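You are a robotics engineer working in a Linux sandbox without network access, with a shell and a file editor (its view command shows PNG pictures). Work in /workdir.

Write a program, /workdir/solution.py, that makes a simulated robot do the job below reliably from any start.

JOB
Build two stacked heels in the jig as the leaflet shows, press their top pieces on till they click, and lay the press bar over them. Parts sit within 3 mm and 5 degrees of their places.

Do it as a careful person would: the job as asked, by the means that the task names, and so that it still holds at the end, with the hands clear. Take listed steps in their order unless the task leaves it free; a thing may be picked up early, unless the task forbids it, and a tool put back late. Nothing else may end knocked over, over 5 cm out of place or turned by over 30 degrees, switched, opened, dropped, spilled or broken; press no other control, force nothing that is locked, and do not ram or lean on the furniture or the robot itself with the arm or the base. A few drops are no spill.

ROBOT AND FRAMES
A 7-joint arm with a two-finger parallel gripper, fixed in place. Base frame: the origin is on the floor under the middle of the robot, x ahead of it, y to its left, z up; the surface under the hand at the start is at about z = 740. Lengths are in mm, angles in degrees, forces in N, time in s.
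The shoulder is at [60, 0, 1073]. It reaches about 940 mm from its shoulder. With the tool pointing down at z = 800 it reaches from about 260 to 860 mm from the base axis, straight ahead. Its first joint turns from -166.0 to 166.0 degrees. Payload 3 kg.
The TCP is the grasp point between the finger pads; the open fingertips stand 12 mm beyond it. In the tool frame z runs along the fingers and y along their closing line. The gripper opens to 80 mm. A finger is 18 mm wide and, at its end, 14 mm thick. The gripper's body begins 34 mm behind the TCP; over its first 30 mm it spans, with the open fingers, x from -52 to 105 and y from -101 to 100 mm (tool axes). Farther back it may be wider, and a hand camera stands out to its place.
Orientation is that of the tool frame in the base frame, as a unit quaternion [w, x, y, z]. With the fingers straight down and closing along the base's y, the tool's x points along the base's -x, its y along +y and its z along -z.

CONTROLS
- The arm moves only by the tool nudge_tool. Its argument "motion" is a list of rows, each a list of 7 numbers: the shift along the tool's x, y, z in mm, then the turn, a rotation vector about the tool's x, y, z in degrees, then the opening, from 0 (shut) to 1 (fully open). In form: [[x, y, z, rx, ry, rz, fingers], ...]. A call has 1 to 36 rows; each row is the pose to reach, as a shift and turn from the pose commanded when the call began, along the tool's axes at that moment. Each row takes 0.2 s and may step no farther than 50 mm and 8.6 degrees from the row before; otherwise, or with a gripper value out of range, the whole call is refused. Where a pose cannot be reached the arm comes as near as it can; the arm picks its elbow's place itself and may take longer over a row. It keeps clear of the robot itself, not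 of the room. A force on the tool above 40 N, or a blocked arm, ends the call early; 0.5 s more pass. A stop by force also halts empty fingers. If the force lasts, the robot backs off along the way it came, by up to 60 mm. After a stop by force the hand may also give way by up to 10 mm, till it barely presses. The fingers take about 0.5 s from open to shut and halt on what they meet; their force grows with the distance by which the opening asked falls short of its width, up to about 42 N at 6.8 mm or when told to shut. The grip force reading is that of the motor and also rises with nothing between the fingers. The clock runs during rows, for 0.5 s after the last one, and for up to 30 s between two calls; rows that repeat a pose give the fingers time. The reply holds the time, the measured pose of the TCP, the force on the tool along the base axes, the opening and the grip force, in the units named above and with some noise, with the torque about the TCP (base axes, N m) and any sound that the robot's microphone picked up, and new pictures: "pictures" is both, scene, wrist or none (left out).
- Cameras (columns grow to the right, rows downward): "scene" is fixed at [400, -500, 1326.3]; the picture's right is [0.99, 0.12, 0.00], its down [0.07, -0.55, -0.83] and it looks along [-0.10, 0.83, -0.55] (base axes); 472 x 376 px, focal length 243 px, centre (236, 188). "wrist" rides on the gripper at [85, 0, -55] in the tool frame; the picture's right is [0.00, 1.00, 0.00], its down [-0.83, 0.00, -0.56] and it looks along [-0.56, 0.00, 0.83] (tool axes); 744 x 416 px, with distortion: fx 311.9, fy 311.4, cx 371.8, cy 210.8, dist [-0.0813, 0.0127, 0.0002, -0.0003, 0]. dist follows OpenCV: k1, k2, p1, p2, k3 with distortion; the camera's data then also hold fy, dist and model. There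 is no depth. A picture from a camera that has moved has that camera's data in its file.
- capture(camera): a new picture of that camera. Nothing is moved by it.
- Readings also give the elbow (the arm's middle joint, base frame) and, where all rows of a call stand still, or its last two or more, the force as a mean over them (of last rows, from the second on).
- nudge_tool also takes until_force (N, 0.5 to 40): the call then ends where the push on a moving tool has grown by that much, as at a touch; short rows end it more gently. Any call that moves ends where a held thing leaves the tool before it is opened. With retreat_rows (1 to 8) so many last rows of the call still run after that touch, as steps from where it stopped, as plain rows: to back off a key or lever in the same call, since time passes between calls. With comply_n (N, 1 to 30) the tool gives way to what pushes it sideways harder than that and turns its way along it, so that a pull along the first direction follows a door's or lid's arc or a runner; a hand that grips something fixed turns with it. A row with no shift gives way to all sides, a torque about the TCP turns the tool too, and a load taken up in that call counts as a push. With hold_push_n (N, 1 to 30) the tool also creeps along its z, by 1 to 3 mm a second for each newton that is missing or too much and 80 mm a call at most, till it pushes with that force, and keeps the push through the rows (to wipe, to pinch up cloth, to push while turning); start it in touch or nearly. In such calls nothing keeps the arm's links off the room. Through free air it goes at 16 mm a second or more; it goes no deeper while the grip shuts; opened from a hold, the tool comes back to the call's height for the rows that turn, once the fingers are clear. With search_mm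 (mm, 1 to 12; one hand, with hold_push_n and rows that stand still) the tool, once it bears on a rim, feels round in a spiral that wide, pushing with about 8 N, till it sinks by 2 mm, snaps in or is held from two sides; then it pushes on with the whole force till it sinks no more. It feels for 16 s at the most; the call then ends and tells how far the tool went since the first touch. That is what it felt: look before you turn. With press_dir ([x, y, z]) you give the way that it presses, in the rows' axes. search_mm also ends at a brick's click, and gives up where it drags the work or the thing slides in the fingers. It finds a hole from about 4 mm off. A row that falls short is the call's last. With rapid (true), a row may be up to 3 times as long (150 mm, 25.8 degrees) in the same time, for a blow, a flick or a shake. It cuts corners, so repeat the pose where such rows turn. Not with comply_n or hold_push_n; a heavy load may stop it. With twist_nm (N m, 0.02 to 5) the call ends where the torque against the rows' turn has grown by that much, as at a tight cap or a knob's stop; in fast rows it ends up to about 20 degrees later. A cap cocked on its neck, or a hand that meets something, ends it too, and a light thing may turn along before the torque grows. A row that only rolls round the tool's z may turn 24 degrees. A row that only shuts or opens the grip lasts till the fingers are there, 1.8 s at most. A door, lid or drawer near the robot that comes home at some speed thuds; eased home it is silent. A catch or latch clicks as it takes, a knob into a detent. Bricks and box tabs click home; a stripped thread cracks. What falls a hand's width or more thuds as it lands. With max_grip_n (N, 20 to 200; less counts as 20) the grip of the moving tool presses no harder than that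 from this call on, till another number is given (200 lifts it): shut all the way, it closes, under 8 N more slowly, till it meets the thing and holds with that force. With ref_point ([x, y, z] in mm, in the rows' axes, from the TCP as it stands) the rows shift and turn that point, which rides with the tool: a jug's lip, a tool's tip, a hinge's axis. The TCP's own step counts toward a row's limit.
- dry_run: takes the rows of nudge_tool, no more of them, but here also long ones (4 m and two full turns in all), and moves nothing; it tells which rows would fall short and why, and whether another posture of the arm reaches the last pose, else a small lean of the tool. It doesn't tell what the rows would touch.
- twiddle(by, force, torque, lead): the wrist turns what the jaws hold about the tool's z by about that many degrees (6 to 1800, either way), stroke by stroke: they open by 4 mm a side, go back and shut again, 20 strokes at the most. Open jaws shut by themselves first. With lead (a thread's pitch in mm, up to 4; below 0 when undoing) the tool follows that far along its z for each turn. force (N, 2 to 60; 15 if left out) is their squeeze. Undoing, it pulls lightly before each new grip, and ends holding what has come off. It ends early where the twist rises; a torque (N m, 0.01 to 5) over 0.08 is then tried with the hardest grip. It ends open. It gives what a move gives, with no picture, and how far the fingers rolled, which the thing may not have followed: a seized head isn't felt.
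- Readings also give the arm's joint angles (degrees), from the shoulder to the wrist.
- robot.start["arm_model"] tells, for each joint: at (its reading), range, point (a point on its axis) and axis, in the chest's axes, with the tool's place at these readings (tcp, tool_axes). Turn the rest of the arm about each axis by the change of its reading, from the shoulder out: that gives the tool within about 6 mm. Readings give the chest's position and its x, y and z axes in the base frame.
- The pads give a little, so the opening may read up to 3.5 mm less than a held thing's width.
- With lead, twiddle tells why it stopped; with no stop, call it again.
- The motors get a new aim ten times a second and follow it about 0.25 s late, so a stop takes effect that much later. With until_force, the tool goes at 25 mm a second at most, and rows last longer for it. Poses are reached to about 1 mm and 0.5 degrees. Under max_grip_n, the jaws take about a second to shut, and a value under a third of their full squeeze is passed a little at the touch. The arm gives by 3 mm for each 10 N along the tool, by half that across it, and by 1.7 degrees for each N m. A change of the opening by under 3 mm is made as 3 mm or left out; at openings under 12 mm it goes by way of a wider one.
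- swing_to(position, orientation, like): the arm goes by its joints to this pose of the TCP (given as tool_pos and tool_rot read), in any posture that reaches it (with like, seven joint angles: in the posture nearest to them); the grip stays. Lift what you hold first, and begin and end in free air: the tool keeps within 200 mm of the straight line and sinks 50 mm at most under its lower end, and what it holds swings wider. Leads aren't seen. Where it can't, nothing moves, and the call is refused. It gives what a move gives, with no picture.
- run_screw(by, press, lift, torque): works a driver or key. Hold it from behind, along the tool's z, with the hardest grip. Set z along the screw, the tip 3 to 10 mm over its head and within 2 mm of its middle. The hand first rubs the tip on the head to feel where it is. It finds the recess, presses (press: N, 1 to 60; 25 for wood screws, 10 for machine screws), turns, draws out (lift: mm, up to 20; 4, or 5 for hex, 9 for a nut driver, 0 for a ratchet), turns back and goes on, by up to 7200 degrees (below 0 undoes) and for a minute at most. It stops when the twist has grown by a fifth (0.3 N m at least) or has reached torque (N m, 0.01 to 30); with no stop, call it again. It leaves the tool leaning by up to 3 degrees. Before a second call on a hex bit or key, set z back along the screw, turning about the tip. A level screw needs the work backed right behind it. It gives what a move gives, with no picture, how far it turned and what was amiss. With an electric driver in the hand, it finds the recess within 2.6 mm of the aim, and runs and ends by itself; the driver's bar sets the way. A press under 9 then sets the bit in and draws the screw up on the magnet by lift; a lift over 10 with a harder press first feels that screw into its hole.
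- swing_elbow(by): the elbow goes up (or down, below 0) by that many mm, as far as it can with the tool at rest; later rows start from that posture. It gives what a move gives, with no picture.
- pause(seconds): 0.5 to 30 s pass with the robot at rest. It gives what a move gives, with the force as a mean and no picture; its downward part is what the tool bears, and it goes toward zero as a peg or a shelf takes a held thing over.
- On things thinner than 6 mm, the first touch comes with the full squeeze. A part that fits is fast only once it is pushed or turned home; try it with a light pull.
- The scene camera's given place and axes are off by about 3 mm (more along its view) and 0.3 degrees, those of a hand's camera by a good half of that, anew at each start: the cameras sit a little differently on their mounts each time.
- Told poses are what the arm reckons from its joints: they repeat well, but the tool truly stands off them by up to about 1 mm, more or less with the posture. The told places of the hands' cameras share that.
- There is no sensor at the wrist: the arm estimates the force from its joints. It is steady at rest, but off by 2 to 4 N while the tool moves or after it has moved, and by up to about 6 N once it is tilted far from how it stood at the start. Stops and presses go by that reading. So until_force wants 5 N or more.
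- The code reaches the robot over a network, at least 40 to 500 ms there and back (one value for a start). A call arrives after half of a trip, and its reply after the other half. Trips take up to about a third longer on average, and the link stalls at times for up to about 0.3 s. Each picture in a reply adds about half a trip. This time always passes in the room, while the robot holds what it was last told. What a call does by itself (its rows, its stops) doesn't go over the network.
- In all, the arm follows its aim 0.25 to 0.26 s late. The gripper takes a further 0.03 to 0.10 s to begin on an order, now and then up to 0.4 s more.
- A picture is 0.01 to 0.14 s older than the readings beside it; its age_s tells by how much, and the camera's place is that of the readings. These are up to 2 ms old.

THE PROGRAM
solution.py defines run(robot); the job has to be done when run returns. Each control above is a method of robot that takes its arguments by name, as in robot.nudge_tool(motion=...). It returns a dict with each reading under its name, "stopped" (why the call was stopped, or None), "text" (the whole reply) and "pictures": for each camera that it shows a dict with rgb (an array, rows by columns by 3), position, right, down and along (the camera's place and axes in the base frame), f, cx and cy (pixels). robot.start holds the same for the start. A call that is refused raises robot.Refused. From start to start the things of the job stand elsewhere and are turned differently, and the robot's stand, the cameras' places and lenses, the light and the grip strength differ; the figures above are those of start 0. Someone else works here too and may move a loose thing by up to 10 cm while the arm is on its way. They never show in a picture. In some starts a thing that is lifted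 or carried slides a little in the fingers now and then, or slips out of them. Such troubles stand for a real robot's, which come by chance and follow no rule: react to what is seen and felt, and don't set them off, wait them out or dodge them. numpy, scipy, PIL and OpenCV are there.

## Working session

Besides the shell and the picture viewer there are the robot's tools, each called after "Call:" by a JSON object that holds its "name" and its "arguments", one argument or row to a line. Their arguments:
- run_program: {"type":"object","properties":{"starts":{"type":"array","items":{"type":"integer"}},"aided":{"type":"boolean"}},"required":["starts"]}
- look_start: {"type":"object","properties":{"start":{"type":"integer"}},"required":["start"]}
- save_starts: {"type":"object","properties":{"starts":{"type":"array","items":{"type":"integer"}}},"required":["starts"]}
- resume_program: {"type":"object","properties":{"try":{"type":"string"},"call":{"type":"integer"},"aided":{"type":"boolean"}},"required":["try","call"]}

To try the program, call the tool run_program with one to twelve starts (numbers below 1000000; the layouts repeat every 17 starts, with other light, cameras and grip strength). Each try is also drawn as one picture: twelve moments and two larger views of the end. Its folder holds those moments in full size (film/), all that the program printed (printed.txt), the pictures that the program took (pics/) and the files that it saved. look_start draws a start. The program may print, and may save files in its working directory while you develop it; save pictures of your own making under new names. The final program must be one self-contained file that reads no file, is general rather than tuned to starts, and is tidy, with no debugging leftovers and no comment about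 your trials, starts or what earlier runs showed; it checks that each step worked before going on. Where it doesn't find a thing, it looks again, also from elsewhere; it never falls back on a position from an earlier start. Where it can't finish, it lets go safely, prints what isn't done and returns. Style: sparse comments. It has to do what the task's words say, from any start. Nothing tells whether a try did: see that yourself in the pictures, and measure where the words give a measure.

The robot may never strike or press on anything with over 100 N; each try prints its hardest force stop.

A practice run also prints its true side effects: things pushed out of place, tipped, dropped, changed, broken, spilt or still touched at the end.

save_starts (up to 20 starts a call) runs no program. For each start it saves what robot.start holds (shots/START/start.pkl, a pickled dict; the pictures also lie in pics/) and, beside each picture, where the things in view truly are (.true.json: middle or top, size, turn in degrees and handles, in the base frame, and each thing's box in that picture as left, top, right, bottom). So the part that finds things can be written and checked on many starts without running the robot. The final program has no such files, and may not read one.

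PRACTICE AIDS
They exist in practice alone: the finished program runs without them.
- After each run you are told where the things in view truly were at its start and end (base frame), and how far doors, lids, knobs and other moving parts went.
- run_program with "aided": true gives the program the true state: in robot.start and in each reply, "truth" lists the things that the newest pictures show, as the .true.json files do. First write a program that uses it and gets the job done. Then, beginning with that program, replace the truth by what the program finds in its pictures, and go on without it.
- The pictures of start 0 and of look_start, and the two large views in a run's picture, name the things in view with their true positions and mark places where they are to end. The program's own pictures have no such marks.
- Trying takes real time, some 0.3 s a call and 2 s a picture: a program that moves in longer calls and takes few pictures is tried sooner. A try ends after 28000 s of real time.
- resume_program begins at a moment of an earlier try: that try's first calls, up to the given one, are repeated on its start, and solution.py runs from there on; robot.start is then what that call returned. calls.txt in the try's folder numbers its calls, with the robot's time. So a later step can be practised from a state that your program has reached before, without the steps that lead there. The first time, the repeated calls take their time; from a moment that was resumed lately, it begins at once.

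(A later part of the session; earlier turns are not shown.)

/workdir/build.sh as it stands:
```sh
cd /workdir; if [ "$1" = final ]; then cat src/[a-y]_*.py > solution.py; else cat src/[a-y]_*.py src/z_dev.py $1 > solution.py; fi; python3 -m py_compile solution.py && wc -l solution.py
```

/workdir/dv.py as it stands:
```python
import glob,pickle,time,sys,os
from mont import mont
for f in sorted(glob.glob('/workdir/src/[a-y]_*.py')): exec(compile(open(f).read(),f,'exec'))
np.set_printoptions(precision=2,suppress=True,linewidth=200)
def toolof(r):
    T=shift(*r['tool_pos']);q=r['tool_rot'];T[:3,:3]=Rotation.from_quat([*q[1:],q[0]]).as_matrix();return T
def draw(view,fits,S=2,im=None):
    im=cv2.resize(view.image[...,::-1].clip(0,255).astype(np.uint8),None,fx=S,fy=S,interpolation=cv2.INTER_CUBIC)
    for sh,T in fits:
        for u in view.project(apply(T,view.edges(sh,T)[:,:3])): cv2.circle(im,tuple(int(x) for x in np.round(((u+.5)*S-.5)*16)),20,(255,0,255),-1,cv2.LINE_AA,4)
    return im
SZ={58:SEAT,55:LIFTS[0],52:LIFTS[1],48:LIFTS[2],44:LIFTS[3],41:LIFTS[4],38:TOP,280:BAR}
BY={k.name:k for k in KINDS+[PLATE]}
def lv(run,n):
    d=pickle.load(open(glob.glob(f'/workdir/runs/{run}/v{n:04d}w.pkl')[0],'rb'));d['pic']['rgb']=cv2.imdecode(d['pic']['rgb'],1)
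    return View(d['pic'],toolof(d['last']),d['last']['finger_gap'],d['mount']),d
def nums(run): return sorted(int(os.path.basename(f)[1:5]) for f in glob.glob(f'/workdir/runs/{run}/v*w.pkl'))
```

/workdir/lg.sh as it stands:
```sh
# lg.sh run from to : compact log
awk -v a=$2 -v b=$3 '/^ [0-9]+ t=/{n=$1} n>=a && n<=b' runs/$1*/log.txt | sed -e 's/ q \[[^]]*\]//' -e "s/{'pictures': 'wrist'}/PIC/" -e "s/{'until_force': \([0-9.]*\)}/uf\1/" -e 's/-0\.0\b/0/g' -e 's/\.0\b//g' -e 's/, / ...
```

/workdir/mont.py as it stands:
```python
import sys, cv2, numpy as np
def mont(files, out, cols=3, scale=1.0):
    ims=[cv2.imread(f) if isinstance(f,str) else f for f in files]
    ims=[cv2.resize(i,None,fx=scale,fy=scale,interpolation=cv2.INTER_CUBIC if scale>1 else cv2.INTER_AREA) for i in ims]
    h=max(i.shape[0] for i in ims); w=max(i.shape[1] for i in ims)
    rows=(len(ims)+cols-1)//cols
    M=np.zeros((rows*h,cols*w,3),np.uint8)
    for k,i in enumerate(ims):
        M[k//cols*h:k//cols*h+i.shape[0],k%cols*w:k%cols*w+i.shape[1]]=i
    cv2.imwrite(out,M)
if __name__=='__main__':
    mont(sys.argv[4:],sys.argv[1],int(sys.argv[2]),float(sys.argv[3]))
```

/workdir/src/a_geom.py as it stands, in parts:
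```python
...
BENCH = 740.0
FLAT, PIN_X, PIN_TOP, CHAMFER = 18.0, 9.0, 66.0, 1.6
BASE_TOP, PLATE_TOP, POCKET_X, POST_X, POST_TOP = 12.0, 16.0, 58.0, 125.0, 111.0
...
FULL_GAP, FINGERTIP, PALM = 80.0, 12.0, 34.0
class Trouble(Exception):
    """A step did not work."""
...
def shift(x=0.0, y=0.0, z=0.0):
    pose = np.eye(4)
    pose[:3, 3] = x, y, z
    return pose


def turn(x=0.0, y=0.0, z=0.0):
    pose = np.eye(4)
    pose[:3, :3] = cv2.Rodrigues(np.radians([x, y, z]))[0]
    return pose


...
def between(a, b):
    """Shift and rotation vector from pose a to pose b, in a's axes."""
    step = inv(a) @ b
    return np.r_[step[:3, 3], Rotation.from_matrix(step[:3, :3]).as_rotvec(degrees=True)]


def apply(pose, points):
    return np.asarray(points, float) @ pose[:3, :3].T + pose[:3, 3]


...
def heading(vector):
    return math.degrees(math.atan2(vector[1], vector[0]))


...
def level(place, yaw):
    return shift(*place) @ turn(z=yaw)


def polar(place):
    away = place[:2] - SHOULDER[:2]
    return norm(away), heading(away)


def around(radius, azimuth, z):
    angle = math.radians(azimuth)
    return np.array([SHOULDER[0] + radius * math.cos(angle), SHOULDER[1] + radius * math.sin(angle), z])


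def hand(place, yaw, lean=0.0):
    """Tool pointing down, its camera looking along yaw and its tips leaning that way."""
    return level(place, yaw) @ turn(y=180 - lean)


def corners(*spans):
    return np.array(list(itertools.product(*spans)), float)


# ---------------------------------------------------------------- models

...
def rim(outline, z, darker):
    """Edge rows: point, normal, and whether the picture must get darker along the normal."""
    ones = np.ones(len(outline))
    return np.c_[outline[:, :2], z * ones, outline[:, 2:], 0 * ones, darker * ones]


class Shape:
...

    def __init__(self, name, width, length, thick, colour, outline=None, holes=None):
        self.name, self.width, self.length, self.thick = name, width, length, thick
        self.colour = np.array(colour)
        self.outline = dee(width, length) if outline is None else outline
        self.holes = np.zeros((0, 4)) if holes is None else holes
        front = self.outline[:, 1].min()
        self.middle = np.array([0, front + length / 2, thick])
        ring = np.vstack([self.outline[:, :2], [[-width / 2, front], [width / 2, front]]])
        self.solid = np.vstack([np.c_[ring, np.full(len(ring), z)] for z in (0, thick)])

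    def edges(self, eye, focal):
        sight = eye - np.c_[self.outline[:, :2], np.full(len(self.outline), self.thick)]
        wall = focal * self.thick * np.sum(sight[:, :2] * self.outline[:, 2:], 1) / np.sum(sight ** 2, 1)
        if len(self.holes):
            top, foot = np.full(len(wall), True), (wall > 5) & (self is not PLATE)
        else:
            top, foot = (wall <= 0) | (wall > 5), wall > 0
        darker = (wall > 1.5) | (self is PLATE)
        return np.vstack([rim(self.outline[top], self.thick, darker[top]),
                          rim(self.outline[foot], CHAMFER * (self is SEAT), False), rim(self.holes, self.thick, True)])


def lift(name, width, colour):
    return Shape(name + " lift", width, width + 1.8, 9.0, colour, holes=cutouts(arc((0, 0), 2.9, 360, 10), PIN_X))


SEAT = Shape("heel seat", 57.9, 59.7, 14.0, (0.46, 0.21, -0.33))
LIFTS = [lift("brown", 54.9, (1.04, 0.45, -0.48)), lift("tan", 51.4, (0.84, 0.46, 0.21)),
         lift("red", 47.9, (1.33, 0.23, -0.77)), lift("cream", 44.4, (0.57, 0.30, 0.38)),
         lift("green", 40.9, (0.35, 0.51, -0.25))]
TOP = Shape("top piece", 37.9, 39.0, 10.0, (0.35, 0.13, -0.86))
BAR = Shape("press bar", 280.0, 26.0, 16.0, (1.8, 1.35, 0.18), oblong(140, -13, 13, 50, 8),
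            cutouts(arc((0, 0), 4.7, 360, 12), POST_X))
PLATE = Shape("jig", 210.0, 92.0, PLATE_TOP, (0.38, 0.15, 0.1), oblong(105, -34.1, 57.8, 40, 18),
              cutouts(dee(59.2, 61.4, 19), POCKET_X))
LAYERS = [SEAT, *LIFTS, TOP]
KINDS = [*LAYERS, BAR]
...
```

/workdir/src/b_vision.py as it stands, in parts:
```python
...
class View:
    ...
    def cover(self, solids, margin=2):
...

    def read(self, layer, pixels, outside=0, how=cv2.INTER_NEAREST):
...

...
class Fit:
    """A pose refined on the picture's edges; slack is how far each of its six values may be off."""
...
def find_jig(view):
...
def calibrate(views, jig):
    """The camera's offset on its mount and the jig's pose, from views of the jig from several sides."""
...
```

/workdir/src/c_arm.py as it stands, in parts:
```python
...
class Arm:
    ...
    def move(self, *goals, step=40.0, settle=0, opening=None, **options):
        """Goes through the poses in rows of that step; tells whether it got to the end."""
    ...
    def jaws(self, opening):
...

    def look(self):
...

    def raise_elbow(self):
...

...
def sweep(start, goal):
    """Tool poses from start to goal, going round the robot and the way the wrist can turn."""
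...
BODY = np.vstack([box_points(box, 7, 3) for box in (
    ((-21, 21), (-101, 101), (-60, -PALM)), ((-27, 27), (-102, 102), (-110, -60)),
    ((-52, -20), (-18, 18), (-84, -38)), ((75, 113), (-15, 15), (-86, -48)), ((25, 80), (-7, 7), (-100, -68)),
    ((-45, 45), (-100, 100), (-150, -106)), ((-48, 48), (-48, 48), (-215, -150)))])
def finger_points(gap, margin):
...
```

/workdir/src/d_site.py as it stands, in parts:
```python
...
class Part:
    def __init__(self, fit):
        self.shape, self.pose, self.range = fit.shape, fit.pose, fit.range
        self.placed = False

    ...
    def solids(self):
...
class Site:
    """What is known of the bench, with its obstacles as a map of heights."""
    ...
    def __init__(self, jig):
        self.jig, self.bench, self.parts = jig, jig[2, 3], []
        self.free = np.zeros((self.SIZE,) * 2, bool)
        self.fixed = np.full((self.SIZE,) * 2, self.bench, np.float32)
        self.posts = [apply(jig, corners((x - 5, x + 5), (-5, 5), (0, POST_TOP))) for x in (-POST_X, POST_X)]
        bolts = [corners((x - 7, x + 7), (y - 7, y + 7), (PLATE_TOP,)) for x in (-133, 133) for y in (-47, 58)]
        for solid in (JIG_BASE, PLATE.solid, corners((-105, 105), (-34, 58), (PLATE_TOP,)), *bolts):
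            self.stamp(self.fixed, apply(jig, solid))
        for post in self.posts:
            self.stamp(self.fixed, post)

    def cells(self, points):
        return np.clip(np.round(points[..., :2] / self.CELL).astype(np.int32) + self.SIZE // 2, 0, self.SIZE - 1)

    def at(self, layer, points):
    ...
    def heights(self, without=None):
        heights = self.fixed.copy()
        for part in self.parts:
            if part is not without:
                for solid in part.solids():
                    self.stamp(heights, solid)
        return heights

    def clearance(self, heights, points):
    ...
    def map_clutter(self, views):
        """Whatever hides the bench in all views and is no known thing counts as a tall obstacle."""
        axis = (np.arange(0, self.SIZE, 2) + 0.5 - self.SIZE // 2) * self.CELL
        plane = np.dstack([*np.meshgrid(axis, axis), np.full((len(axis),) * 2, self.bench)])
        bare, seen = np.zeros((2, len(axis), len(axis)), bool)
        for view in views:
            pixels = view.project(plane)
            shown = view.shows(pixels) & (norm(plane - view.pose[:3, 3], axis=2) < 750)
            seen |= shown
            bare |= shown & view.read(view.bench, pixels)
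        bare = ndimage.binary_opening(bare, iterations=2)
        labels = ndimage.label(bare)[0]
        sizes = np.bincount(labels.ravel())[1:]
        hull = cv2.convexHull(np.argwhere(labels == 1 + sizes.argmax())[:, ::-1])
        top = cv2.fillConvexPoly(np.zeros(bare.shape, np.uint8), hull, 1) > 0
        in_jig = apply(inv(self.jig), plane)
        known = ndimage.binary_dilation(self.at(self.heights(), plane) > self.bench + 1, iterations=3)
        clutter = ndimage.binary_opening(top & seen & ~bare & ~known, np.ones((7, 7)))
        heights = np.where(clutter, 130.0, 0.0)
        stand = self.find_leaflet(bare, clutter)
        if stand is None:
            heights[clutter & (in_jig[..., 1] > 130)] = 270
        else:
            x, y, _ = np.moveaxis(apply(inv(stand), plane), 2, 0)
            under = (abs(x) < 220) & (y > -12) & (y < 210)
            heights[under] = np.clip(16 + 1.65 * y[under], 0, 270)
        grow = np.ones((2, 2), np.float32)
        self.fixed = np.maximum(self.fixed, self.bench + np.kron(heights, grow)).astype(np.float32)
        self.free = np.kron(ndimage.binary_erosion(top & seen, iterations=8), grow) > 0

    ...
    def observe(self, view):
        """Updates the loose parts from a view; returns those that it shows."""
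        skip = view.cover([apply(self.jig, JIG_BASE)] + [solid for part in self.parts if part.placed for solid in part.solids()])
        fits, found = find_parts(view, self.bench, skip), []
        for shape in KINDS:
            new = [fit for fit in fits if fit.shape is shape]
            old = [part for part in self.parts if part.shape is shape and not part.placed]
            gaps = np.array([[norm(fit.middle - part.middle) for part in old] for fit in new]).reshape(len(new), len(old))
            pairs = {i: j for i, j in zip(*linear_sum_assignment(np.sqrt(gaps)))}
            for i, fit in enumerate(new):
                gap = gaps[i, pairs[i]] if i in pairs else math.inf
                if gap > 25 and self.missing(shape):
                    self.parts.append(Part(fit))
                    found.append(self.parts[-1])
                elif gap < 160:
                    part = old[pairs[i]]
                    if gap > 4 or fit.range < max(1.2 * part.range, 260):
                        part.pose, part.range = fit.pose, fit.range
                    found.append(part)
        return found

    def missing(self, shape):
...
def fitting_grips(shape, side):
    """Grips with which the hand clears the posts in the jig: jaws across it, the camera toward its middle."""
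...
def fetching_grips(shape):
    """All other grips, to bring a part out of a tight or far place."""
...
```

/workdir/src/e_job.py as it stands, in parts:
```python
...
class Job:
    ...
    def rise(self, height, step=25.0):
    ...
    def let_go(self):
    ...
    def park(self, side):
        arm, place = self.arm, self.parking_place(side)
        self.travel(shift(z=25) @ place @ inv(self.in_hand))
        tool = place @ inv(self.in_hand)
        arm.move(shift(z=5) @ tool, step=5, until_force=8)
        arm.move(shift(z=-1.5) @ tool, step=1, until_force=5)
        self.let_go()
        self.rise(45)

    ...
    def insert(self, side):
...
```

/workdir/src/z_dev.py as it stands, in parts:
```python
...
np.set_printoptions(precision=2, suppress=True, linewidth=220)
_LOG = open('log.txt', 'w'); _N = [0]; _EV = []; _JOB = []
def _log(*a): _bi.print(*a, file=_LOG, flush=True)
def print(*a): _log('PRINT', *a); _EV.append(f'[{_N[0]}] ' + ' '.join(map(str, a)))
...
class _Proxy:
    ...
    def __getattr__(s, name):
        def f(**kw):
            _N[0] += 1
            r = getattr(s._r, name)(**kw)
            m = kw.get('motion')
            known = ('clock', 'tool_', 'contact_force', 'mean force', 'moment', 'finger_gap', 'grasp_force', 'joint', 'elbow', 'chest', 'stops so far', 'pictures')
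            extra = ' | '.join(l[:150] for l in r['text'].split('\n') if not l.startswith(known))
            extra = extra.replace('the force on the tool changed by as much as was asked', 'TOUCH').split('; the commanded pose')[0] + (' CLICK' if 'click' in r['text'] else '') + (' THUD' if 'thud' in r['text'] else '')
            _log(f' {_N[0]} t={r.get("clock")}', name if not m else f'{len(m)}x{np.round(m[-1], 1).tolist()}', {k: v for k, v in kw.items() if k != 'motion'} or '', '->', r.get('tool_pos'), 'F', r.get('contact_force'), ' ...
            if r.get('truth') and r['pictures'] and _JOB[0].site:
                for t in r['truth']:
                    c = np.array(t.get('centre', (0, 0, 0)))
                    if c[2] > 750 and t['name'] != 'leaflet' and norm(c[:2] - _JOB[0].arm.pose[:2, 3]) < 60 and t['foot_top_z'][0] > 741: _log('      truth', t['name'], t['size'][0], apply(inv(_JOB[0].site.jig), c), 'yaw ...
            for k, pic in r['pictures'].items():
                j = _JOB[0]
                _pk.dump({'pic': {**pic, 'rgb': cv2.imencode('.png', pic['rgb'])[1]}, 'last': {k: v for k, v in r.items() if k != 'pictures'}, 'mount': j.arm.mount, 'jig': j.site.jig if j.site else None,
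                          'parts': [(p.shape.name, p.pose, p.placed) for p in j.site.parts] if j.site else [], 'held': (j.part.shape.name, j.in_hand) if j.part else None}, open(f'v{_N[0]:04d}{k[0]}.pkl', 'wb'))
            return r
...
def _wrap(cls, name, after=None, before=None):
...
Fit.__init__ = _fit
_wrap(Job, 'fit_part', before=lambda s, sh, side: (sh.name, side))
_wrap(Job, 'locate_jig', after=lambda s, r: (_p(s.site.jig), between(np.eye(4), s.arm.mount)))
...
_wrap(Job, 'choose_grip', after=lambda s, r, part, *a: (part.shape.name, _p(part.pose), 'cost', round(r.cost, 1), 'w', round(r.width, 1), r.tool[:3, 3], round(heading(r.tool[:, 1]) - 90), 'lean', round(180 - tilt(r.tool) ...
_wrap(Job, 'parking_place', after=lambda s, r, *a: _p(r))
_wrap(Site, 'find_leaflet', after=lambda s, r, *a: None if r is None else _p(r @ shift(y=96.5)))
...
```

```bash
cd /workdir && sed -i 's/^for b,c,dw,dl,hr in .*/for b,c,dw,dl,hr in [(0,1,-.1,-.3,2.9),(0,1.1,-.2,-.3,2.9),(0,1,-.3,-.3,2.9),(0,1,-.3,-.3,3),(0,.9,-.2,-.2,3),(.2,.8,0,0,3),(.3,.8,0,0,3),(.2,.9,-.1,-.1,3),(.8,1.2,0,0,3),(.8,1.5,0,0,3),(.6,1.4,0,0,3),(.7,1.3,0,0,3)]:/' t1.py && python3 t1.py | sed 's/array//g'
```

```text
0 1 -0.1 -0.3 2.9 ((False, 'b'), ([ 0.98,  0.16, -0.22])) ((False, 'h'), ([ 0.95,  0.15, -0.14])) ((True, 'b'), ([ 0.94,  0.26, -0.21])) ((True, 'h'), ([ 0.71,  0.42, -0.04]))
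0 1.1 -0.2 -0.3 2.9 ((False, 'b'), ([ 0.98,  0.16, -0.15])) ((False, 'h'), ([ 0.95,  0.16, -0.03])) ((True, 'b'), ([ 0.97,  0.23, -0.18])) ((True, 'h'), ([ 0.74,  0.38, -0.05]))
0 1 -0.3 -0.3 2.9 ((False, 'b'), ([ 0.98,  0.17, -0.14])) ((False, 'h'), ([ 0.95,  0.16, -0.09])) ((True, 'b'), ([ 0.96,  0.23, -0.17])) ((True, 'h'), ([ 0.72,  0.4 , -0.05]))
0 1 -0.3 -0.3 3 ((False, 'b'), ([ 0.98,  0.17, -0.15])) ((False, 'h'), ([ 0.96,  0.18, -0.1 ])) ((True, 'b'), ([ 0.96,  0.23, -0.17])) ((True, 'h'), ([ 0.72,  0.4 , -0.05]))
0 0.9 -0.2 -0.2 3 ((False, 'b'), ([ 0.98,  0.18, -0.31])) ((False, 'h'), ([ 0.96,  0.19, -0.26])) ((True, 'b'), ([ 0.96,  0.25, -0.29])) ((True, 'h'), ([ 0.7 ,  0.42, -0.09]))
0.2 0.8 0 0 3 ((False, 'b'), ([ 0.97,  0.18, -0.48])) ((False, 'h'), ([ 0.94,  0.19, -0.3 ])) ((True, 'b'), ([ 0.96,  0.24, -0.38])) ((True, 'h'), ([ 0.74,  0.39, -0.1 ]))
0.3 0.8 0 0 3 ((False, 'b'), ([ 0.97,  0.18, -0.42])) ((False, 'h'), ([ 0.92,  0.23, -0.2 ])) ((True, 'b'), ([ 0.97,  0.23, -0.32])) ((True, 'h'), ([ 0.77,  0.36, -0.05]))
0.2 0.9 -0.1 -0.1 3 ((False, 'b'), ([ 0.98,  0.18, -0.32])) ((False, 'h'), ([ 0.95,  0.2 , -0.14])) ((True, 'b'), ([ 0.98,  0.23, -0.28])) ((True, 'h'), ([ 0.77,  0.37, -0.05]))
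0.8 1.2 0 0 3 ((False, 'b'), ([ 0.91,  0.28, -0.05])) ((False, 'h'), ([0.68, 0.32, 0.15])) ((True, 'b'), ([0.98, 0.16, 0.12])) ((True, 'h'), ([0.87, 0.16, 0.25]))
0.8 1.5 0 0 3 ((False, 'b'), ([ 0.89,  0.3 , -0.03])) ((False, 'h'), ([0.68, 0.27, 0.22])) ((True, 'b'), ([0.97, 0.17, 0.2 ])) ((True, 'h'), ([0.86, 0.16, 0.29]))
0.6 1.4 0 0 3 ((False, 'b'), ([ 0.93,  0.26, -0.15])) ((False, 'h'), ([0.7 , 0.31, 0.15])) ((True, 'b'), ([0.97, 0.16, 0.02])) ((True, 'h'), ([0.87, 0.16, 0.14]))
0.7 1.3 0 0 3 ((False, 'b'), ([ 0.92,  0.27, -0.1 ])) ((False, 'h'), ([0.69, 0.31, 0.14])) ((True, 'b'), ([0.97, 0.16, 0.07])) ((True, 'h'), ([0.87, 0.16, 0.19]))
```

```bash
cd /workdir && python3 - <<'E'
s=open('src/a_geom.py').read()
s=s.replace("FLAT, PIN_X, PIN_TOP, CHAMFER = 18.0, 9.0, 66.0, 1.6","FLAT, PIN_X, PIN_TOP = 17.9, 9.0, 66.0")
s=s.replace("colour, outline=None, holes=None):","colour, bevels, outline=None, holes=None):")
s=s.replace("        self.colour = np.array(colour)\n","        self.colour, self.foot, self.brow = np.array(colour), bevels[0], thick - bevels[1]\n")
s=s.replace("""rim(self.outline[top], self.thick, darker[top]),
                          rim(self.outline[foot], CHAMFER * (self is SEAT), False)""","""rim(self.outline[top], self.brow, darker[top]),
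                          rim(self.outline[foot], self.foot, False)""")
s=s.replace("width + 1.8, 9.0, colour, holes","width + 1.9, 9.0, colour, (1.1, 0), holes")
s=s.replace('57.9, 59.7, 14.0, (0.46, 0.21, -0.33))','58.0, 60.0, 14.0, (0.46, 0.21, -0.33), (1.3, 0.7))')
for a,b in (('54.9','54.8'),('51.4','51.3'),('47.9','47.8'),('44.4','44.3'),('40.9','40.8')): s=s.replace(a,b)
s=s.replace("(0.35, 0.13, -0.86))","(0.35, 0.13, -0.86), (1.1, 0))")
s=s.replace("(1.8, 1.35, 0.18), ","(1.8, 1.35, 0.18), (1.1, 0), ").replace("(0.38, 0.15, 0.1), ","(0.38, 0.15, 0.1), (0, 0), ")
open('src/a_geom.py','w').write(s)
s=open('src/e_job.py').read()
s=s.replace("""        self.let_go()
        self.rise(45)""","""        part = self.part
        self.let_go()
        part.pose = place
        self.rise(45)""")
open('src/e_job.py','w').write(s)
s=open('src/z_dev.py').read()
s=s.replace("and t['foot_top_z'][0] > 741:","and t['foot_top_z'][0] > 741 and abs(t['size'][0] - _CUR[0].width) < 1.5:")
s=s.replace("before=lambda s, sh, side: (sh.name, side))","before=lambda s, sh, side: (_CUR.insert(0, sh), sh.name, side)[1:])")
s=s.replace("_JOB = []","_JOB = []; _CUR = [SEAT]")
open('src/z_dev.py','w').write(s)
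E
sh build.sh
```

```text
1002 solution.py
```

Call:
{"name": "run_program", "arguments": {
  "starts": [6],
  "aided": true
}}

```text
start 6: the program ran to its end; ended at 537 s after 245 calls; force stops 0; side effects: none; picture: runs/011_start6/film.png
truly, at the start (base frame, mm): heel seat middle [512.0, 445.0, 773.0], turned -97.0 degrees; heel lift middle [616.0, 402.0, 744.0], turned 140.0 degrees; heel lift middle [705.0, 187.0, 744.0], turned -55.0 degrees; heel lift middle [377.0, 177.0, 744.0], turned 1.0 degrees; heel lift middle [494.0, 156.0, 744.0], turned 24.0 degrees; heel lift middle [632.0, 274.0, 744.0], turned -12.0 degrees; heel seat middle [400.0, -291.0, 773.0], turned 36.0 degrees; heel lift middle [455.0, 19.0, 744.0], turned -146.0 degrees; heel lift middle [539.0, -557.0, 744.0], turned -98.0 degrees; heel lift middle [505.0, -197.0, 744.0], turned 127.0 degrees; heel lift middle [635.0, -306.0, 744.0], turned 80.0 degrees; heel lift middle [393.0, -192.0, 744.0], turned 166.0 degrees; press bar middle [732.0, -210.0, 748.0], turned -92.0 degrees; top piece middle [742.0, 388.0, 745.0], turned -34.0 degrees; top piece middle [732.0, 108.0, 745.0], turned -27.0 degrees
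truly, at the end (base frame, mm): heel seat middle [598.0, 58.0, 785.0], turned -90.0 degrees; heel lift middle [590.0, 59.0, 797.0], turned -90.0 degrees; heel lift middle [632.0, 274.0, 744.0], turned -12.0 degrees; heel seat middle [598.0, -58.0, 785.0], turned -90.0 degrees; heel lift middle [597.0, -58.0, 770.0], turned -90.0 degrees; heel lift middle [592.0, -58.0, 788.0], turned -90.0 degrees; heel lift middle [593.0, -366.0, 744.0], turned 86.0 degrees; heel lift middle [393.0, -192.0, 744.0], turned 166.0 degrees; press bar middle [732.0, -210.0, 748.0], turned -92.0 degrees; top piece middle [732.0, 108.0, 745.0], turned -27.0 degrees; leaflet middle [951.0, -45.0, 873.0], turned -87.0 degrees
[245] trouble: the jaws missed the cream lift
[245] the jaws missed the cream lift cpu 13s
```

```bash
cd /workdir && sh lg.sh 011 224 245; cat > t1.py <<'E'
from dv import *
import sys
ims=[]
for n in map(int,sys.argv[2:]):
    v,d=lv(os.path.basename(glob.glob('runs/'+sys.argv[1]+'*')[0]),n)
    fs=[(BY[nm],T) for nm,T,pl in d['parts'] if not d['held'] or pl]
    if d['held']: fs.append((BY[d['held'][0]],v.tool@d['held'][1]))
    ims.append(draw(v,fs,1))
mont(ims,'m1.png',2,1)
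E
cp t1.py sv.py; python3 sv.py 011 241
```

```text
 224 7x[0.3 0.6 14 -0.1 0.1 -0.1 0.7] uf8 -> [494.8 155.2 754.6] F [-0.9 0.8 1] g 59.7 
 225 4x[0 0 0 0 0 0 0] -> [494.9 155.2 754.7] F [-0.9 0.8 1] g 45 
 226 3x[0 0.1 -25 0 0 0 0] -> [494.8 155.4 779.4] F [-0.3 2.1 0.4] g 45 
 227 1x[0 0 0 0 0 0 0] PIC -> [494.9 155.4 779.4] F [-0.2 2 0.4] g 45 
 truth heel lift 44 [-155.31 -91.15 28.25] yaw 114 tilt 0 [765 774]
 fit check_hold cream lift chg [-0.19 0.33 -0.04 -0.26 0.21 0.79] sup 0.84 seen 0.72
 228 19x[46.7 128.6 -70.9 0.1 0.1 115 0] -> [589.9 57.2 851.2] F [-0.4 2.1 1.4] g 45 
 229 1x[0 0 0 0 0 0 0] PIC -> [589.7 57.3 851.1] F [-0.6 1.9 1.9] g 45 
 truth heel lift 44 [-58.24 4.78 100.25] yaw -1 tilt 1 [836 846]
 fit check_hold cream lift chg [ 0.26 0.08 -0.35 0.36 -0.03 -0.23] sup 0.94 seen 0.72
 fit insert jig chg [-0.13 0.09 0.03 0. -0.01 -0.01] sup 1.00 seen 0.23
 230 6x[-0.5 -0.2 16 -0.4 0.3 -0.4 0] uf8 -> [590.3 57.9 834.8] F [0.6 1 2.3] g 45 
 231 11x[0 0 10 0 0 0 0] uf8 -> [590.3 57.6 824.5] F [0.8 0.5 1.6] g 45 
 232 5x[0 0 13.4 0 0 0 0] uf10 -> [589.8 58 811.6] F [1 -0.2 0.7] g 45 
 233 6x[0 0 5.5 0 0 0 0] uf6 -> [589.8 58 807.9] F [-0.9 0.3 2.2] g 45 row 6: TOUCH
 234 4x[0 0 0 0 0 0 0.7] -> [589.8 57.9 807.9] F [-1.2 0.3 1.4] g 54.9 
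 235 4x[0.2 0.1 -57.8 0 0 0 0.7] -> [589.6 57.5 865.8] F [-0.2 0.8 2.5] g 54.9 
 236 3x[-15 0 0 0 0 0 1] -> [590 72.8 865.6] F [-0.1 1.1 2.2] g 80 
 237 1x[0 0 0 0 0 0 1] PIC -> [590 72.7 865.7] F [-0.1 1.2 2.2] g 80 
 truth heel lift 44 [-59.24 4.78 56.25] yaw 0 tilt 0 [793 802]
 fit insert cream lift chg [-0.26 -0.12 -0.4 -0.13 -0.1 0.14] sup 0.68 seen 1.00
 fit insert jig chg [ 0.02 0.16 0.01 -0. -0. 0.03] sup 1.00 seen 0.22
FIT_PART ('cream lift' 1)
CHOOSE_GRIP = ('cream lift' ([ 639.58 -306.75 740.75 80.21 0. ]) 'cost' 0 'w' 46.2 ([ 0. 5.2 14. ]) 0 'lean' 0) (0.0s)
 238 16x[378.1 -47.2 37.5 0.1 -0.2 9.4 0.8] -> [635.4 -305.2 830.3] F [-0.6 1.8 1.1] g 60 
 239 1x[0 0 0 0 0 0 0.8] PIC -> [635.1 -305.8 830.4] F [-0.5 1.6 1.6] g 60 
CHOOSE_GRIP = ('cream lift' ([ 640.18 -307.25 740.73 80.15 0. ]) 'cost' 0 'w' 46.2 ([ 0. 5.2 14. ]) 0 'lean' 0) (0.0s)
 240 3x[0.6 0 0 0.1 -0.1 0.4 0.7] -> [635.1 -305.8 830.4] F [-0.8 1.8 1.4] g 57 
 241 13x[0.4 0 61.7 0 -0.2 -0.1 0.7] uf10 -> [635 -306.1 769.1] F [-1.3 0 1.3] g 57 
 242 7x[0.2 -0.1 14.4 0 -0.2 -0.1 0.7] uf8 -> [635.2 -307 754.3] F [-0.1 1.5 1.8] g 57 
 243 4x[0 0 0 0 0 0 0] -> [635.1 -306.8 754.2] F [0.3 1.9 1.6] g 0 
 244 4x[0 0 0 0 0 0 0.7] -> [635.1 -306.8 754.2] F [0.2 1.9 1.7] g 58.1 
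 245 3x[-0.3 -0.2 -60 0 0 0 0.7] -> [635 -306.7 813.6] F [0 0.9 0.9] g 58.1 
PRINT trouble: the jaws missed the cream lift
PRINT the jaws missed the cream liftTraceback (most recent call last):
  File "/workdir/sv.py", line 5, in <module>
    v,d=lv(os.path.basename(glob.glob('runs/'+sys.argv[1]+'*')[0]),n)
        ~~^^^^^^^^^^^^^^^^^^^^^^^^^^^^^^^^^^^^^^^^^^^^^^^^^^^^^^^^^^^
  File "/workdir/dv.py", line 15, in lv
    d=pickle.load(open(glob.glob(f'/workdir/runs/{run}/v{n:04d}w.pkl')[0],'rb'));d['pic']['rgb']=cv2.imdecode(d['pic']['rgb'],1)
                       ~~~~~~~~~~~~~~~~~~~~~~~~~~~~~~~~~~~~~~~~~~~~~~~^^^
IndexError: list index out of range
```

View /workdir/m1.png

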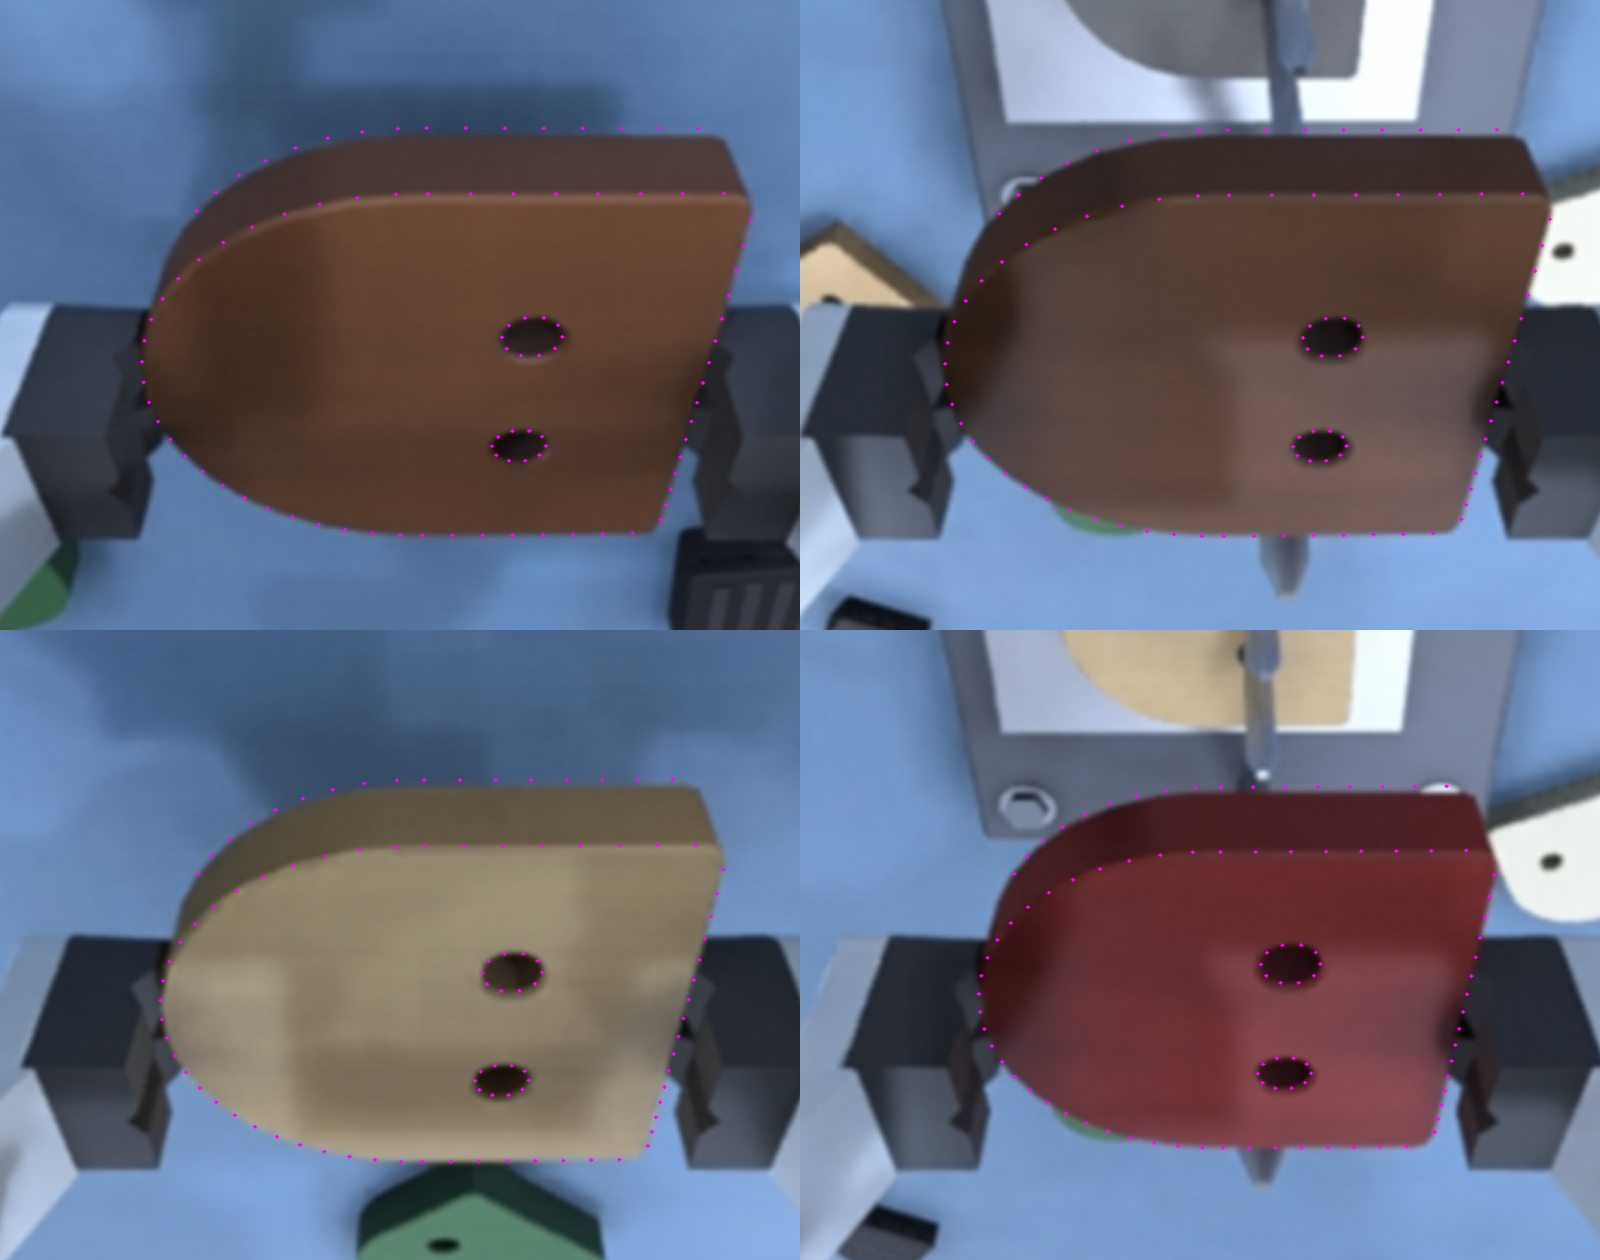

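```bash
cd /workdir && cat > src/e_job.py <<'E'
# ---------------------------------------------------------------- the job

class Job:
    def __init__(self, robot):
        self.arm, self.site = Arm(robot), None
        self.part = self.grip = self.in_hand = None

    # moving about

    def travel(self, goal, margin=14.0):
        """Moves to the pose, or to above it, clear of the obstacles; a part is carried low."""
        arm, site = self.arm, self.site
        path = sweep(arm.pose, goal)
        if site:
            heights = cv2.dilate(site.heights(self.part), disc(15))
            points = [BODY, finger_points(arm.gap, 0), finger_points(max(arm.gap, arm.opening), 0)]
            if self.part:
                points.append(apply(self.in_hand, self.part.shape.filled))
                low = min(arm.pose[2, 3], goal[2, 3])
                path = [at_height(pose, low) for pose in path[:-1]] + [goal]
            points = np.vstack(points)
            needs = [pose[2, 3] + max(0, margin - site.clearance(heights, apply(pose, points))) for pose in path]
            needs[0] = max(needs[0], arm.pose[2, 3])
            ramp = -25.0 * abs(np.arange(-8, 9))
            needs = ndimage.grey_dilation(ndimage.maximum_filter1d(needs, 3), structure=ramp, mode="nearest")
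            path = [at_height(pose, z) for pose, z in zip(path, needs)]
        if not arm.move(path[0], *path, step=45):
            raise Trouble("the arm was stopped on its way")

    def rise(self, height, step=25.0):
        return self.arm.move(shift(z=height) @ self.arm.pose, step=step)

    def view_from(self, radius, azimuth, height):
        self.arm.opening = FULL_GAP
        self.travel(hand(around(radius, azimuth, BENCH + height), azimuth, -18))
        return self.arm.look()

    # finding things

    def locate_jig(self):
        arm = self.arm
        first = polar(arm.pose[:3, 3])[1]
        for swing in (0, 35, -35, 70, -70, 110, -110):
            fit = find_jig(self.view_from(540, float(np.clip(first + swing, -140, 140)), 330))
            if fit:
                break
        else:
            raise Trouble("the jig was not found")
        radius, azimuth = polar(fit.middle)
        views = [self.view_from(min(radius + 10, 640), azimuth, 260)]
        jig = (find_jig(views[0]) or fit).pose
        for yaw, lean in ((180, 0), (180, -25), (90, 0), (15, -25), (15, 0)):
            self.travel(jig @ shift(y=10) @ turn(z=yaw) @ hand((-45 - 2.5 * lean, 0, 175), 0, lean))
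            views.append(arm.look())
        arm.mount, jig = calibrate(views, jig)
        self.site = Site(level(jig[:3, 3], heading(jig[:, 0])))

    def survey(self, turned=0.0):
        middle = polar(self.site.jig[:3, 3])[1] + turned
        stations = [(430, swing, 300) for swing in (-15, -45)] + [(650, swing, 290) for swing in range(-50, 51, 20)]
        stations += [(430, swing, 300) for swing in (45, 15)]
        views = [self.view_from(radius, middle + swing, height) for radius, swing, height in stations]
        for view in views:
            self.site.observe(view)
        self.site.map_clutter(views)

    def choose_part(self, shape, side):
        site = self.site
        for turned in (10, -10):
            if site.missing(shape):
                self.survey(turned)
        loose = [part for part in site.parts if part.shape is shape and not part.placed]
        if not loose:
            raise Trouble(f"no {shape.name} was found")
        return max(loose, key=lambda part: side * apply(inv(site.jig), part.middle)[0])

    def search(self, part):
        radius, azimuth = polar(part.middle)
        for out, aside, height in ((-20, 0, 200), (-90, 9, 250), (50, -9, 250)):
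            self.site.observe(self.view_from(np.clip(radius + out, 340, 690), azimuth + aside, height))
            if not part.lost:
                return
        self.survey(5)
        if part.lost:
            raise Trouble(f"the {part.shape.name} is not to be seen")

    # taking a part

    def allows(self, tool, opening, heights, spare=6.0):
        site = self.site
        if site.clearance(heights, apply(tool, BODY)) < 0:
            return False
        if site.clearance(heights, apply(tool, finger_points(opening, 0.7))) < 0.8:
            return False
        forearm = self.arm.forearm(tool, spare)
        return forearm is not None and site.clearance(heights, forearm) > 0

    def choose_grip(self, part, side):
        heights = self.site.heights(part)
        for grip in sorted(fitting_grips(part.shape, side) + fetching_grips(part.shape), key=lambda grip: grip.cost):
            if self.allows(part.pose @ grip.tool, grip.opening, heights):
                return grip
        raise Trouble(f"the hand cannot get at the {part.shape.name}")

    def approach(self, part, side):
        """Hovers over the part till a fresh look confirms the planned grip."""
        arm = self.arm
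        for _ in range(5):
            grip = self.choose_grip(part, side)
            arm.opening = max(grip.opening, 60)
            hover = shift(z=170 if part.shape is BAR else 75) @ part.pose @ grip.tool
            if part.shape is BAR:
                hover = hover @ shift(x=65)
            self.travel(hover)
            arm.raise_elbow()
            if part not in self.site.observe(arm.look()):
                raise Trouble(f"the {part.shape.name} is not where it was")
            planned, grip = part.pose @ grip.tool, self.choose_grip(part, side)
            change = between(planned, part.pose @ grip.tool)
            if norm(change[:3]) < 25 and norm(change[3:]) < 10:
                return grip
        raise Trouble(f"the {part.shape.name} does not stay in place")

    def take(self, part, grip):
        arm, tool = self.arm, part.pose @ grip.tool
        arm.move(at_height(tool, arm.pose[2, 3]), opening=grip.opening, settle=2)
        if not (arm.move(shift(z=14) @ tool, step=5, until_force=10)
                and arm.move(shift(z=11) @ tool, tool, step=2.5, until_force=8)):
            raise Trouble(f"the hand met something on its way to the {part.shape.name}")
        arm.jaws(max(grip.width - 12, 0))
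        if not -3 < arm.gap - grip.width < 2.5:
            arm.jaws(grip.opening)
            raise Trouble(f"the jaws missed the {part.shape.name}")
        self.part, self.grip = part, grip
        self.in_hand = inv(shift(z=arm.pose[2, 3] - tool[2, 3]) @ grip.held)
        self.rise(20, 10)
        self.check_hold()

    def holds(self):
        return self.arm.gap > self.arm.opening + 2.5

    def check_hold(self):
        """Looks how the part sits in the fingers."""
        shape = self.part.shape
        view = self.arm.look()
        if not self.holds():
            raise Trouble(f"the {shape.name} slipped out of the fingers")
        fit = Fit(view, shape, view.tool @ self.in_hand, (1.5, 1.5, 0.7, 1, 1.5, 2), (7, 4, 2.5, 1.5))
        if fit.support < 0.5:
            raise Trouble(f"the {shape.name} has shifted in the fingers")
        self.in_hand = inv(view.tool) @ fit.pose
        return view

    def let_go(self, pose):
        self.arm.jaws(min(self.grip.opening, self.grip.width + 9))
        self.part.pose, self.part = pose, None

    # setting it down again

    def parking_place(self, side):
        site, part = self.site, self.part
        roomy = cv2.dilate(site.heights(part), disc(13))
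        here = self.arm.pose @ self.in_hand
        final = min(fitting_grips(part.shape, side), key=lambda grip: grip.cost)
        options = corners(range(-400, 401, 20), range(-400, 401, 20), range(-90, 91, 15))
        for x, y, yaw in sorted(options, key=lambda option: norm(option[:2]) + abs(option[2])):
            pose = level((here[0, 3] + x, here[1, 3] + y, site.bench), heading(here[:, 0]) + yaw)
            foot = apply(pose, part.shape.filled)
            if (330 < polar(pose[:3, 3])[0] < 755 and site.at(site.free, foot).all() and site.clearance(roomy, foot) > -1
                    and self.allows(pose @ final.tool, final.opening, roomy, 16)
                    and self.allows(pose @ self.grip.tool, self.grip.opening, roomy)):
                return pose
        raise Trouble(f"there is no room to set the {part.shape.name} down")

    def park(self, side):
        arm, place = self.arm, self.parking_place(side)
        tool = place @ inv(self.in_hand)
        self.travel(shift(z=20) @ tool)
        arm.move(shift(z=5) @ tool, step=5, until_force=8)
        arm.move(shift(z=-1.5) @ tool, step=1, until_force=5)
        self.let_go(place)
        self.rise(45)

    # fitting it

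    def line_up(self, pose, within, tries=4):
        """Brings the held part to the pose, correcting till none of its corners is off sideways."""
        arm, tool = self.arm, pose @ inv(self.in_hand)
        shape = self.part.shape
        marks = shape.solid if shape in (SEAT, BAR) else corners((-PIN_X, PIN_X), (0,), (0,))
        for _ in range(tries):
            if not arm.move(tool, step=4, settle=1, until_force=8):
                return False
            if norm((apply(arm.pose @ self.in_hand, marks) - apply(pose, marks))[:, :2], axis=1).max() < within:
                break
        return True

    def sink(self, z, step, force):
        """Goes straight down to that height or to a touch; returns what is left of the way."""
        self.arm.move(at_height(self.arm.pose, z), step=step, until_force=force)
        return self.arm.pose[2, 3] - z

    def insert(self, side):
        arm, site, part = self.arm, self.site, self.part
        shape, home = part.shape, site.home(part.shape, side)
        tips = site.bench + {SEAT: PLATE_TOP, BAR: POST_TOP}.get(shape, BASE_TOP + PIN_TOP)
        entry = tips - home[2, 3]
        self.travel(shift(z=entry + 16) @ home @ inv(self.in_hand))
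        self.check_hold()
        for x, y in ((0, 0), (0, 0), (1, 0), (-1, 0), (0, 1), (0, -1)):
            arm.move(shift(z=entry + 12) @ home @ inv(self.in_hand), step=5, until_force=12)
            view = self.check_hold()
            hidden = view.cover([apply(view.tool @ self.in_hand, shape.solid), *site.posts]
                                + [solid for other in site.parts if other.placed for solid in other.solids()], 3)
            Fit(view, PLATE, site.jig, (0.7, 0.7, 0.7, 0.1, 0.1, 0.3), (3, 2, 1.5), hidden)
            self.line_up(home @ shift(x, y, entry + 2), 0.5 if shape is SEAT else 1.2 if shape is BAR else 0.8)
            end = (home @ inv(self.in_hand))[2, 3]
            self.sink(end + max(entry - 8, -2), 1, 8)
            if arm.pose[2, 3] < end + max(entry - 5, 1.8) or shape is TOP:
                break
        else:
            raise Trouble(f"the {shape.name} does not go in")
        if shape is TOP:
            self.sink(end - 12, 0.7, 28)
        elif shape is not SEAT:
            lowest = max(end - 2, tips + 1.5 - PALM if shape in LIFTS else 0)
            self.sink(lowest + 5, 3, 10)
            if self.sink(lowest, 1, 6) > 4:
                raise Trouble(f"the {shape.name} did not go home")
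        self.let_go(home)
        part.placed = True
        arm.move(at_height(arm.pose, site.bench + 135), step=15)
        arm.move(arm.pose @ shift(x=-15), opening=FULL_GAP, settle=2)
        view = arm.look()
        fit = Fit(view, shape, home, (1.5, 1.5, 1, 1, 1, 3))

    def recover(self, part, side):
        """Gets the hand free and empty after a step that failed."""
        arm = self.arm
        part.lost = True
        if self.part and not self.holds():
            here = arm.pose @ self.in_hand
            self.let_go(level((*here[:2, 3], self.site.bench), heading(here[:, 0])))
        self.rise(max(0, self.site.bench + 100 - arm.pose[2, 3]), 10)
        if self.part:
            self.park(side)

    def fit_part(self, shape, side):
        part = self.choose_part(shape, side)
        for _ in range(6):
            try:
                if part.lost:
                    self.search(part)
                grip = self.approach(part, side)
                self.take(part, grip)
                if grip.final:
                    return self.insert(side)
                self.park(side)
            except Trouble as trouble:
                self.recover(part, side)
        raise Trouble(f"the {shape.name} could not be fitted")

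    def run(self):
        self.locate_jig()
        self.survey()
        for shape in LAYERS:
            for side in (-1, 1):
                self.fit_part(shape, side)
        self.fit_part(BAR, 0)
        self.rise(80)


def run(robot):
    job = Job(robot)
    try:
        job.run()
    except Trouble as trouble:
        print(trouble)
E
python3 - <<'E'
s=open('src/a_geom.py').read()
s=s.replace('''def polar(place):''','''def at_height(pose, z):
    return shift(z=z - pose[2, 3]) @ pose


def polar(place):''')
s=s.replace('''# ---------------------------------------------------------------- models''','''def disc(size):
    return cv2.getStructuringElement(cv2.MORPH_ELLIPSE, (size, size))


# ---------------------------------------------------------------- models''')
s=s.replace('''for z in (0, thick)])
''','''for z in (0, thick)])
        self.filled = np.vstack([self.solid * [scale, scale, 1] for scale in (1, 0.5)])
''')
open('src/a_geom.py','w').write(s)
s=open('src/d_site.py').read()
s=s.replace("self.placed = False","self.placed = self.lost = False")
s=s.replace('''        self.free = np.zeros((self.SIZE,) * 2, bool)
''','''        self.bare, self.seen = np.zeros((2, self.SIZE // 2, self.SIZE // 2), bool)
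        self.free = np.zeros((self.SIZE,) * 2, bool)
        self.clutter = np.zeros((self.SIZE,) * 2, np.float32)
''')
s=s.replace('''    def cells(self, points):''','''    def home(self, shape, side):
        return self.jig @ shift(side * POCKET_X, 0, BASE_TOP + sum(kind.thick for kind in KINDS[:KINDS.index(shape)]))

    def cells(self, points):''')
s=s.replace("heights = self.fixed.copy()","heights = np.maximum(self.fixed, self.clutter)")
s=s.replace("bare, seen = np.zeros((2, len(axis), len(axis)), bool)","bare, seen, self.clutter[:] = self.bare, self.seen, 0")
s=s.replace("self.fixed = np.maximum(self.fixed, self.bench + np.kron(heights, grow)).astype(np.float32)","self.clutter[:] = self.bench + np.kron(heights, grow)")
s=s.replace("""                elif gap < 160:
                    part = old[pairs[i]]
                    if gap > 4 or fit.range < max(1.2 * part.range, 260):
                        part.pose, part.range = fit.pose, fit.range
""","""                elif i in pairs and (gap < 160 or old[pairs[i]].lost):
                    part = old[pairs[i]]
                    if part.lost or gap > 4 or fit.range < max(1.2 * part.range, 330):
                        part.pose, part.range, part.lost = fit.pose, fit.range, False
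""")
open('src/d_site.py','w').write(s)
s=open('src/z_dev.py').read()
s=s.replace("_wrap(Job, 'parking_place'","for _n in ('search', 'approach', 'take', 'insert', 'park', 'recover'): _wrap(Job, _n)\n_wrap(Job, 'parking_place'")
open('src/z_dev.py','w').write(s)
E
sh build.sh
```

```text
1058 solution.py
```

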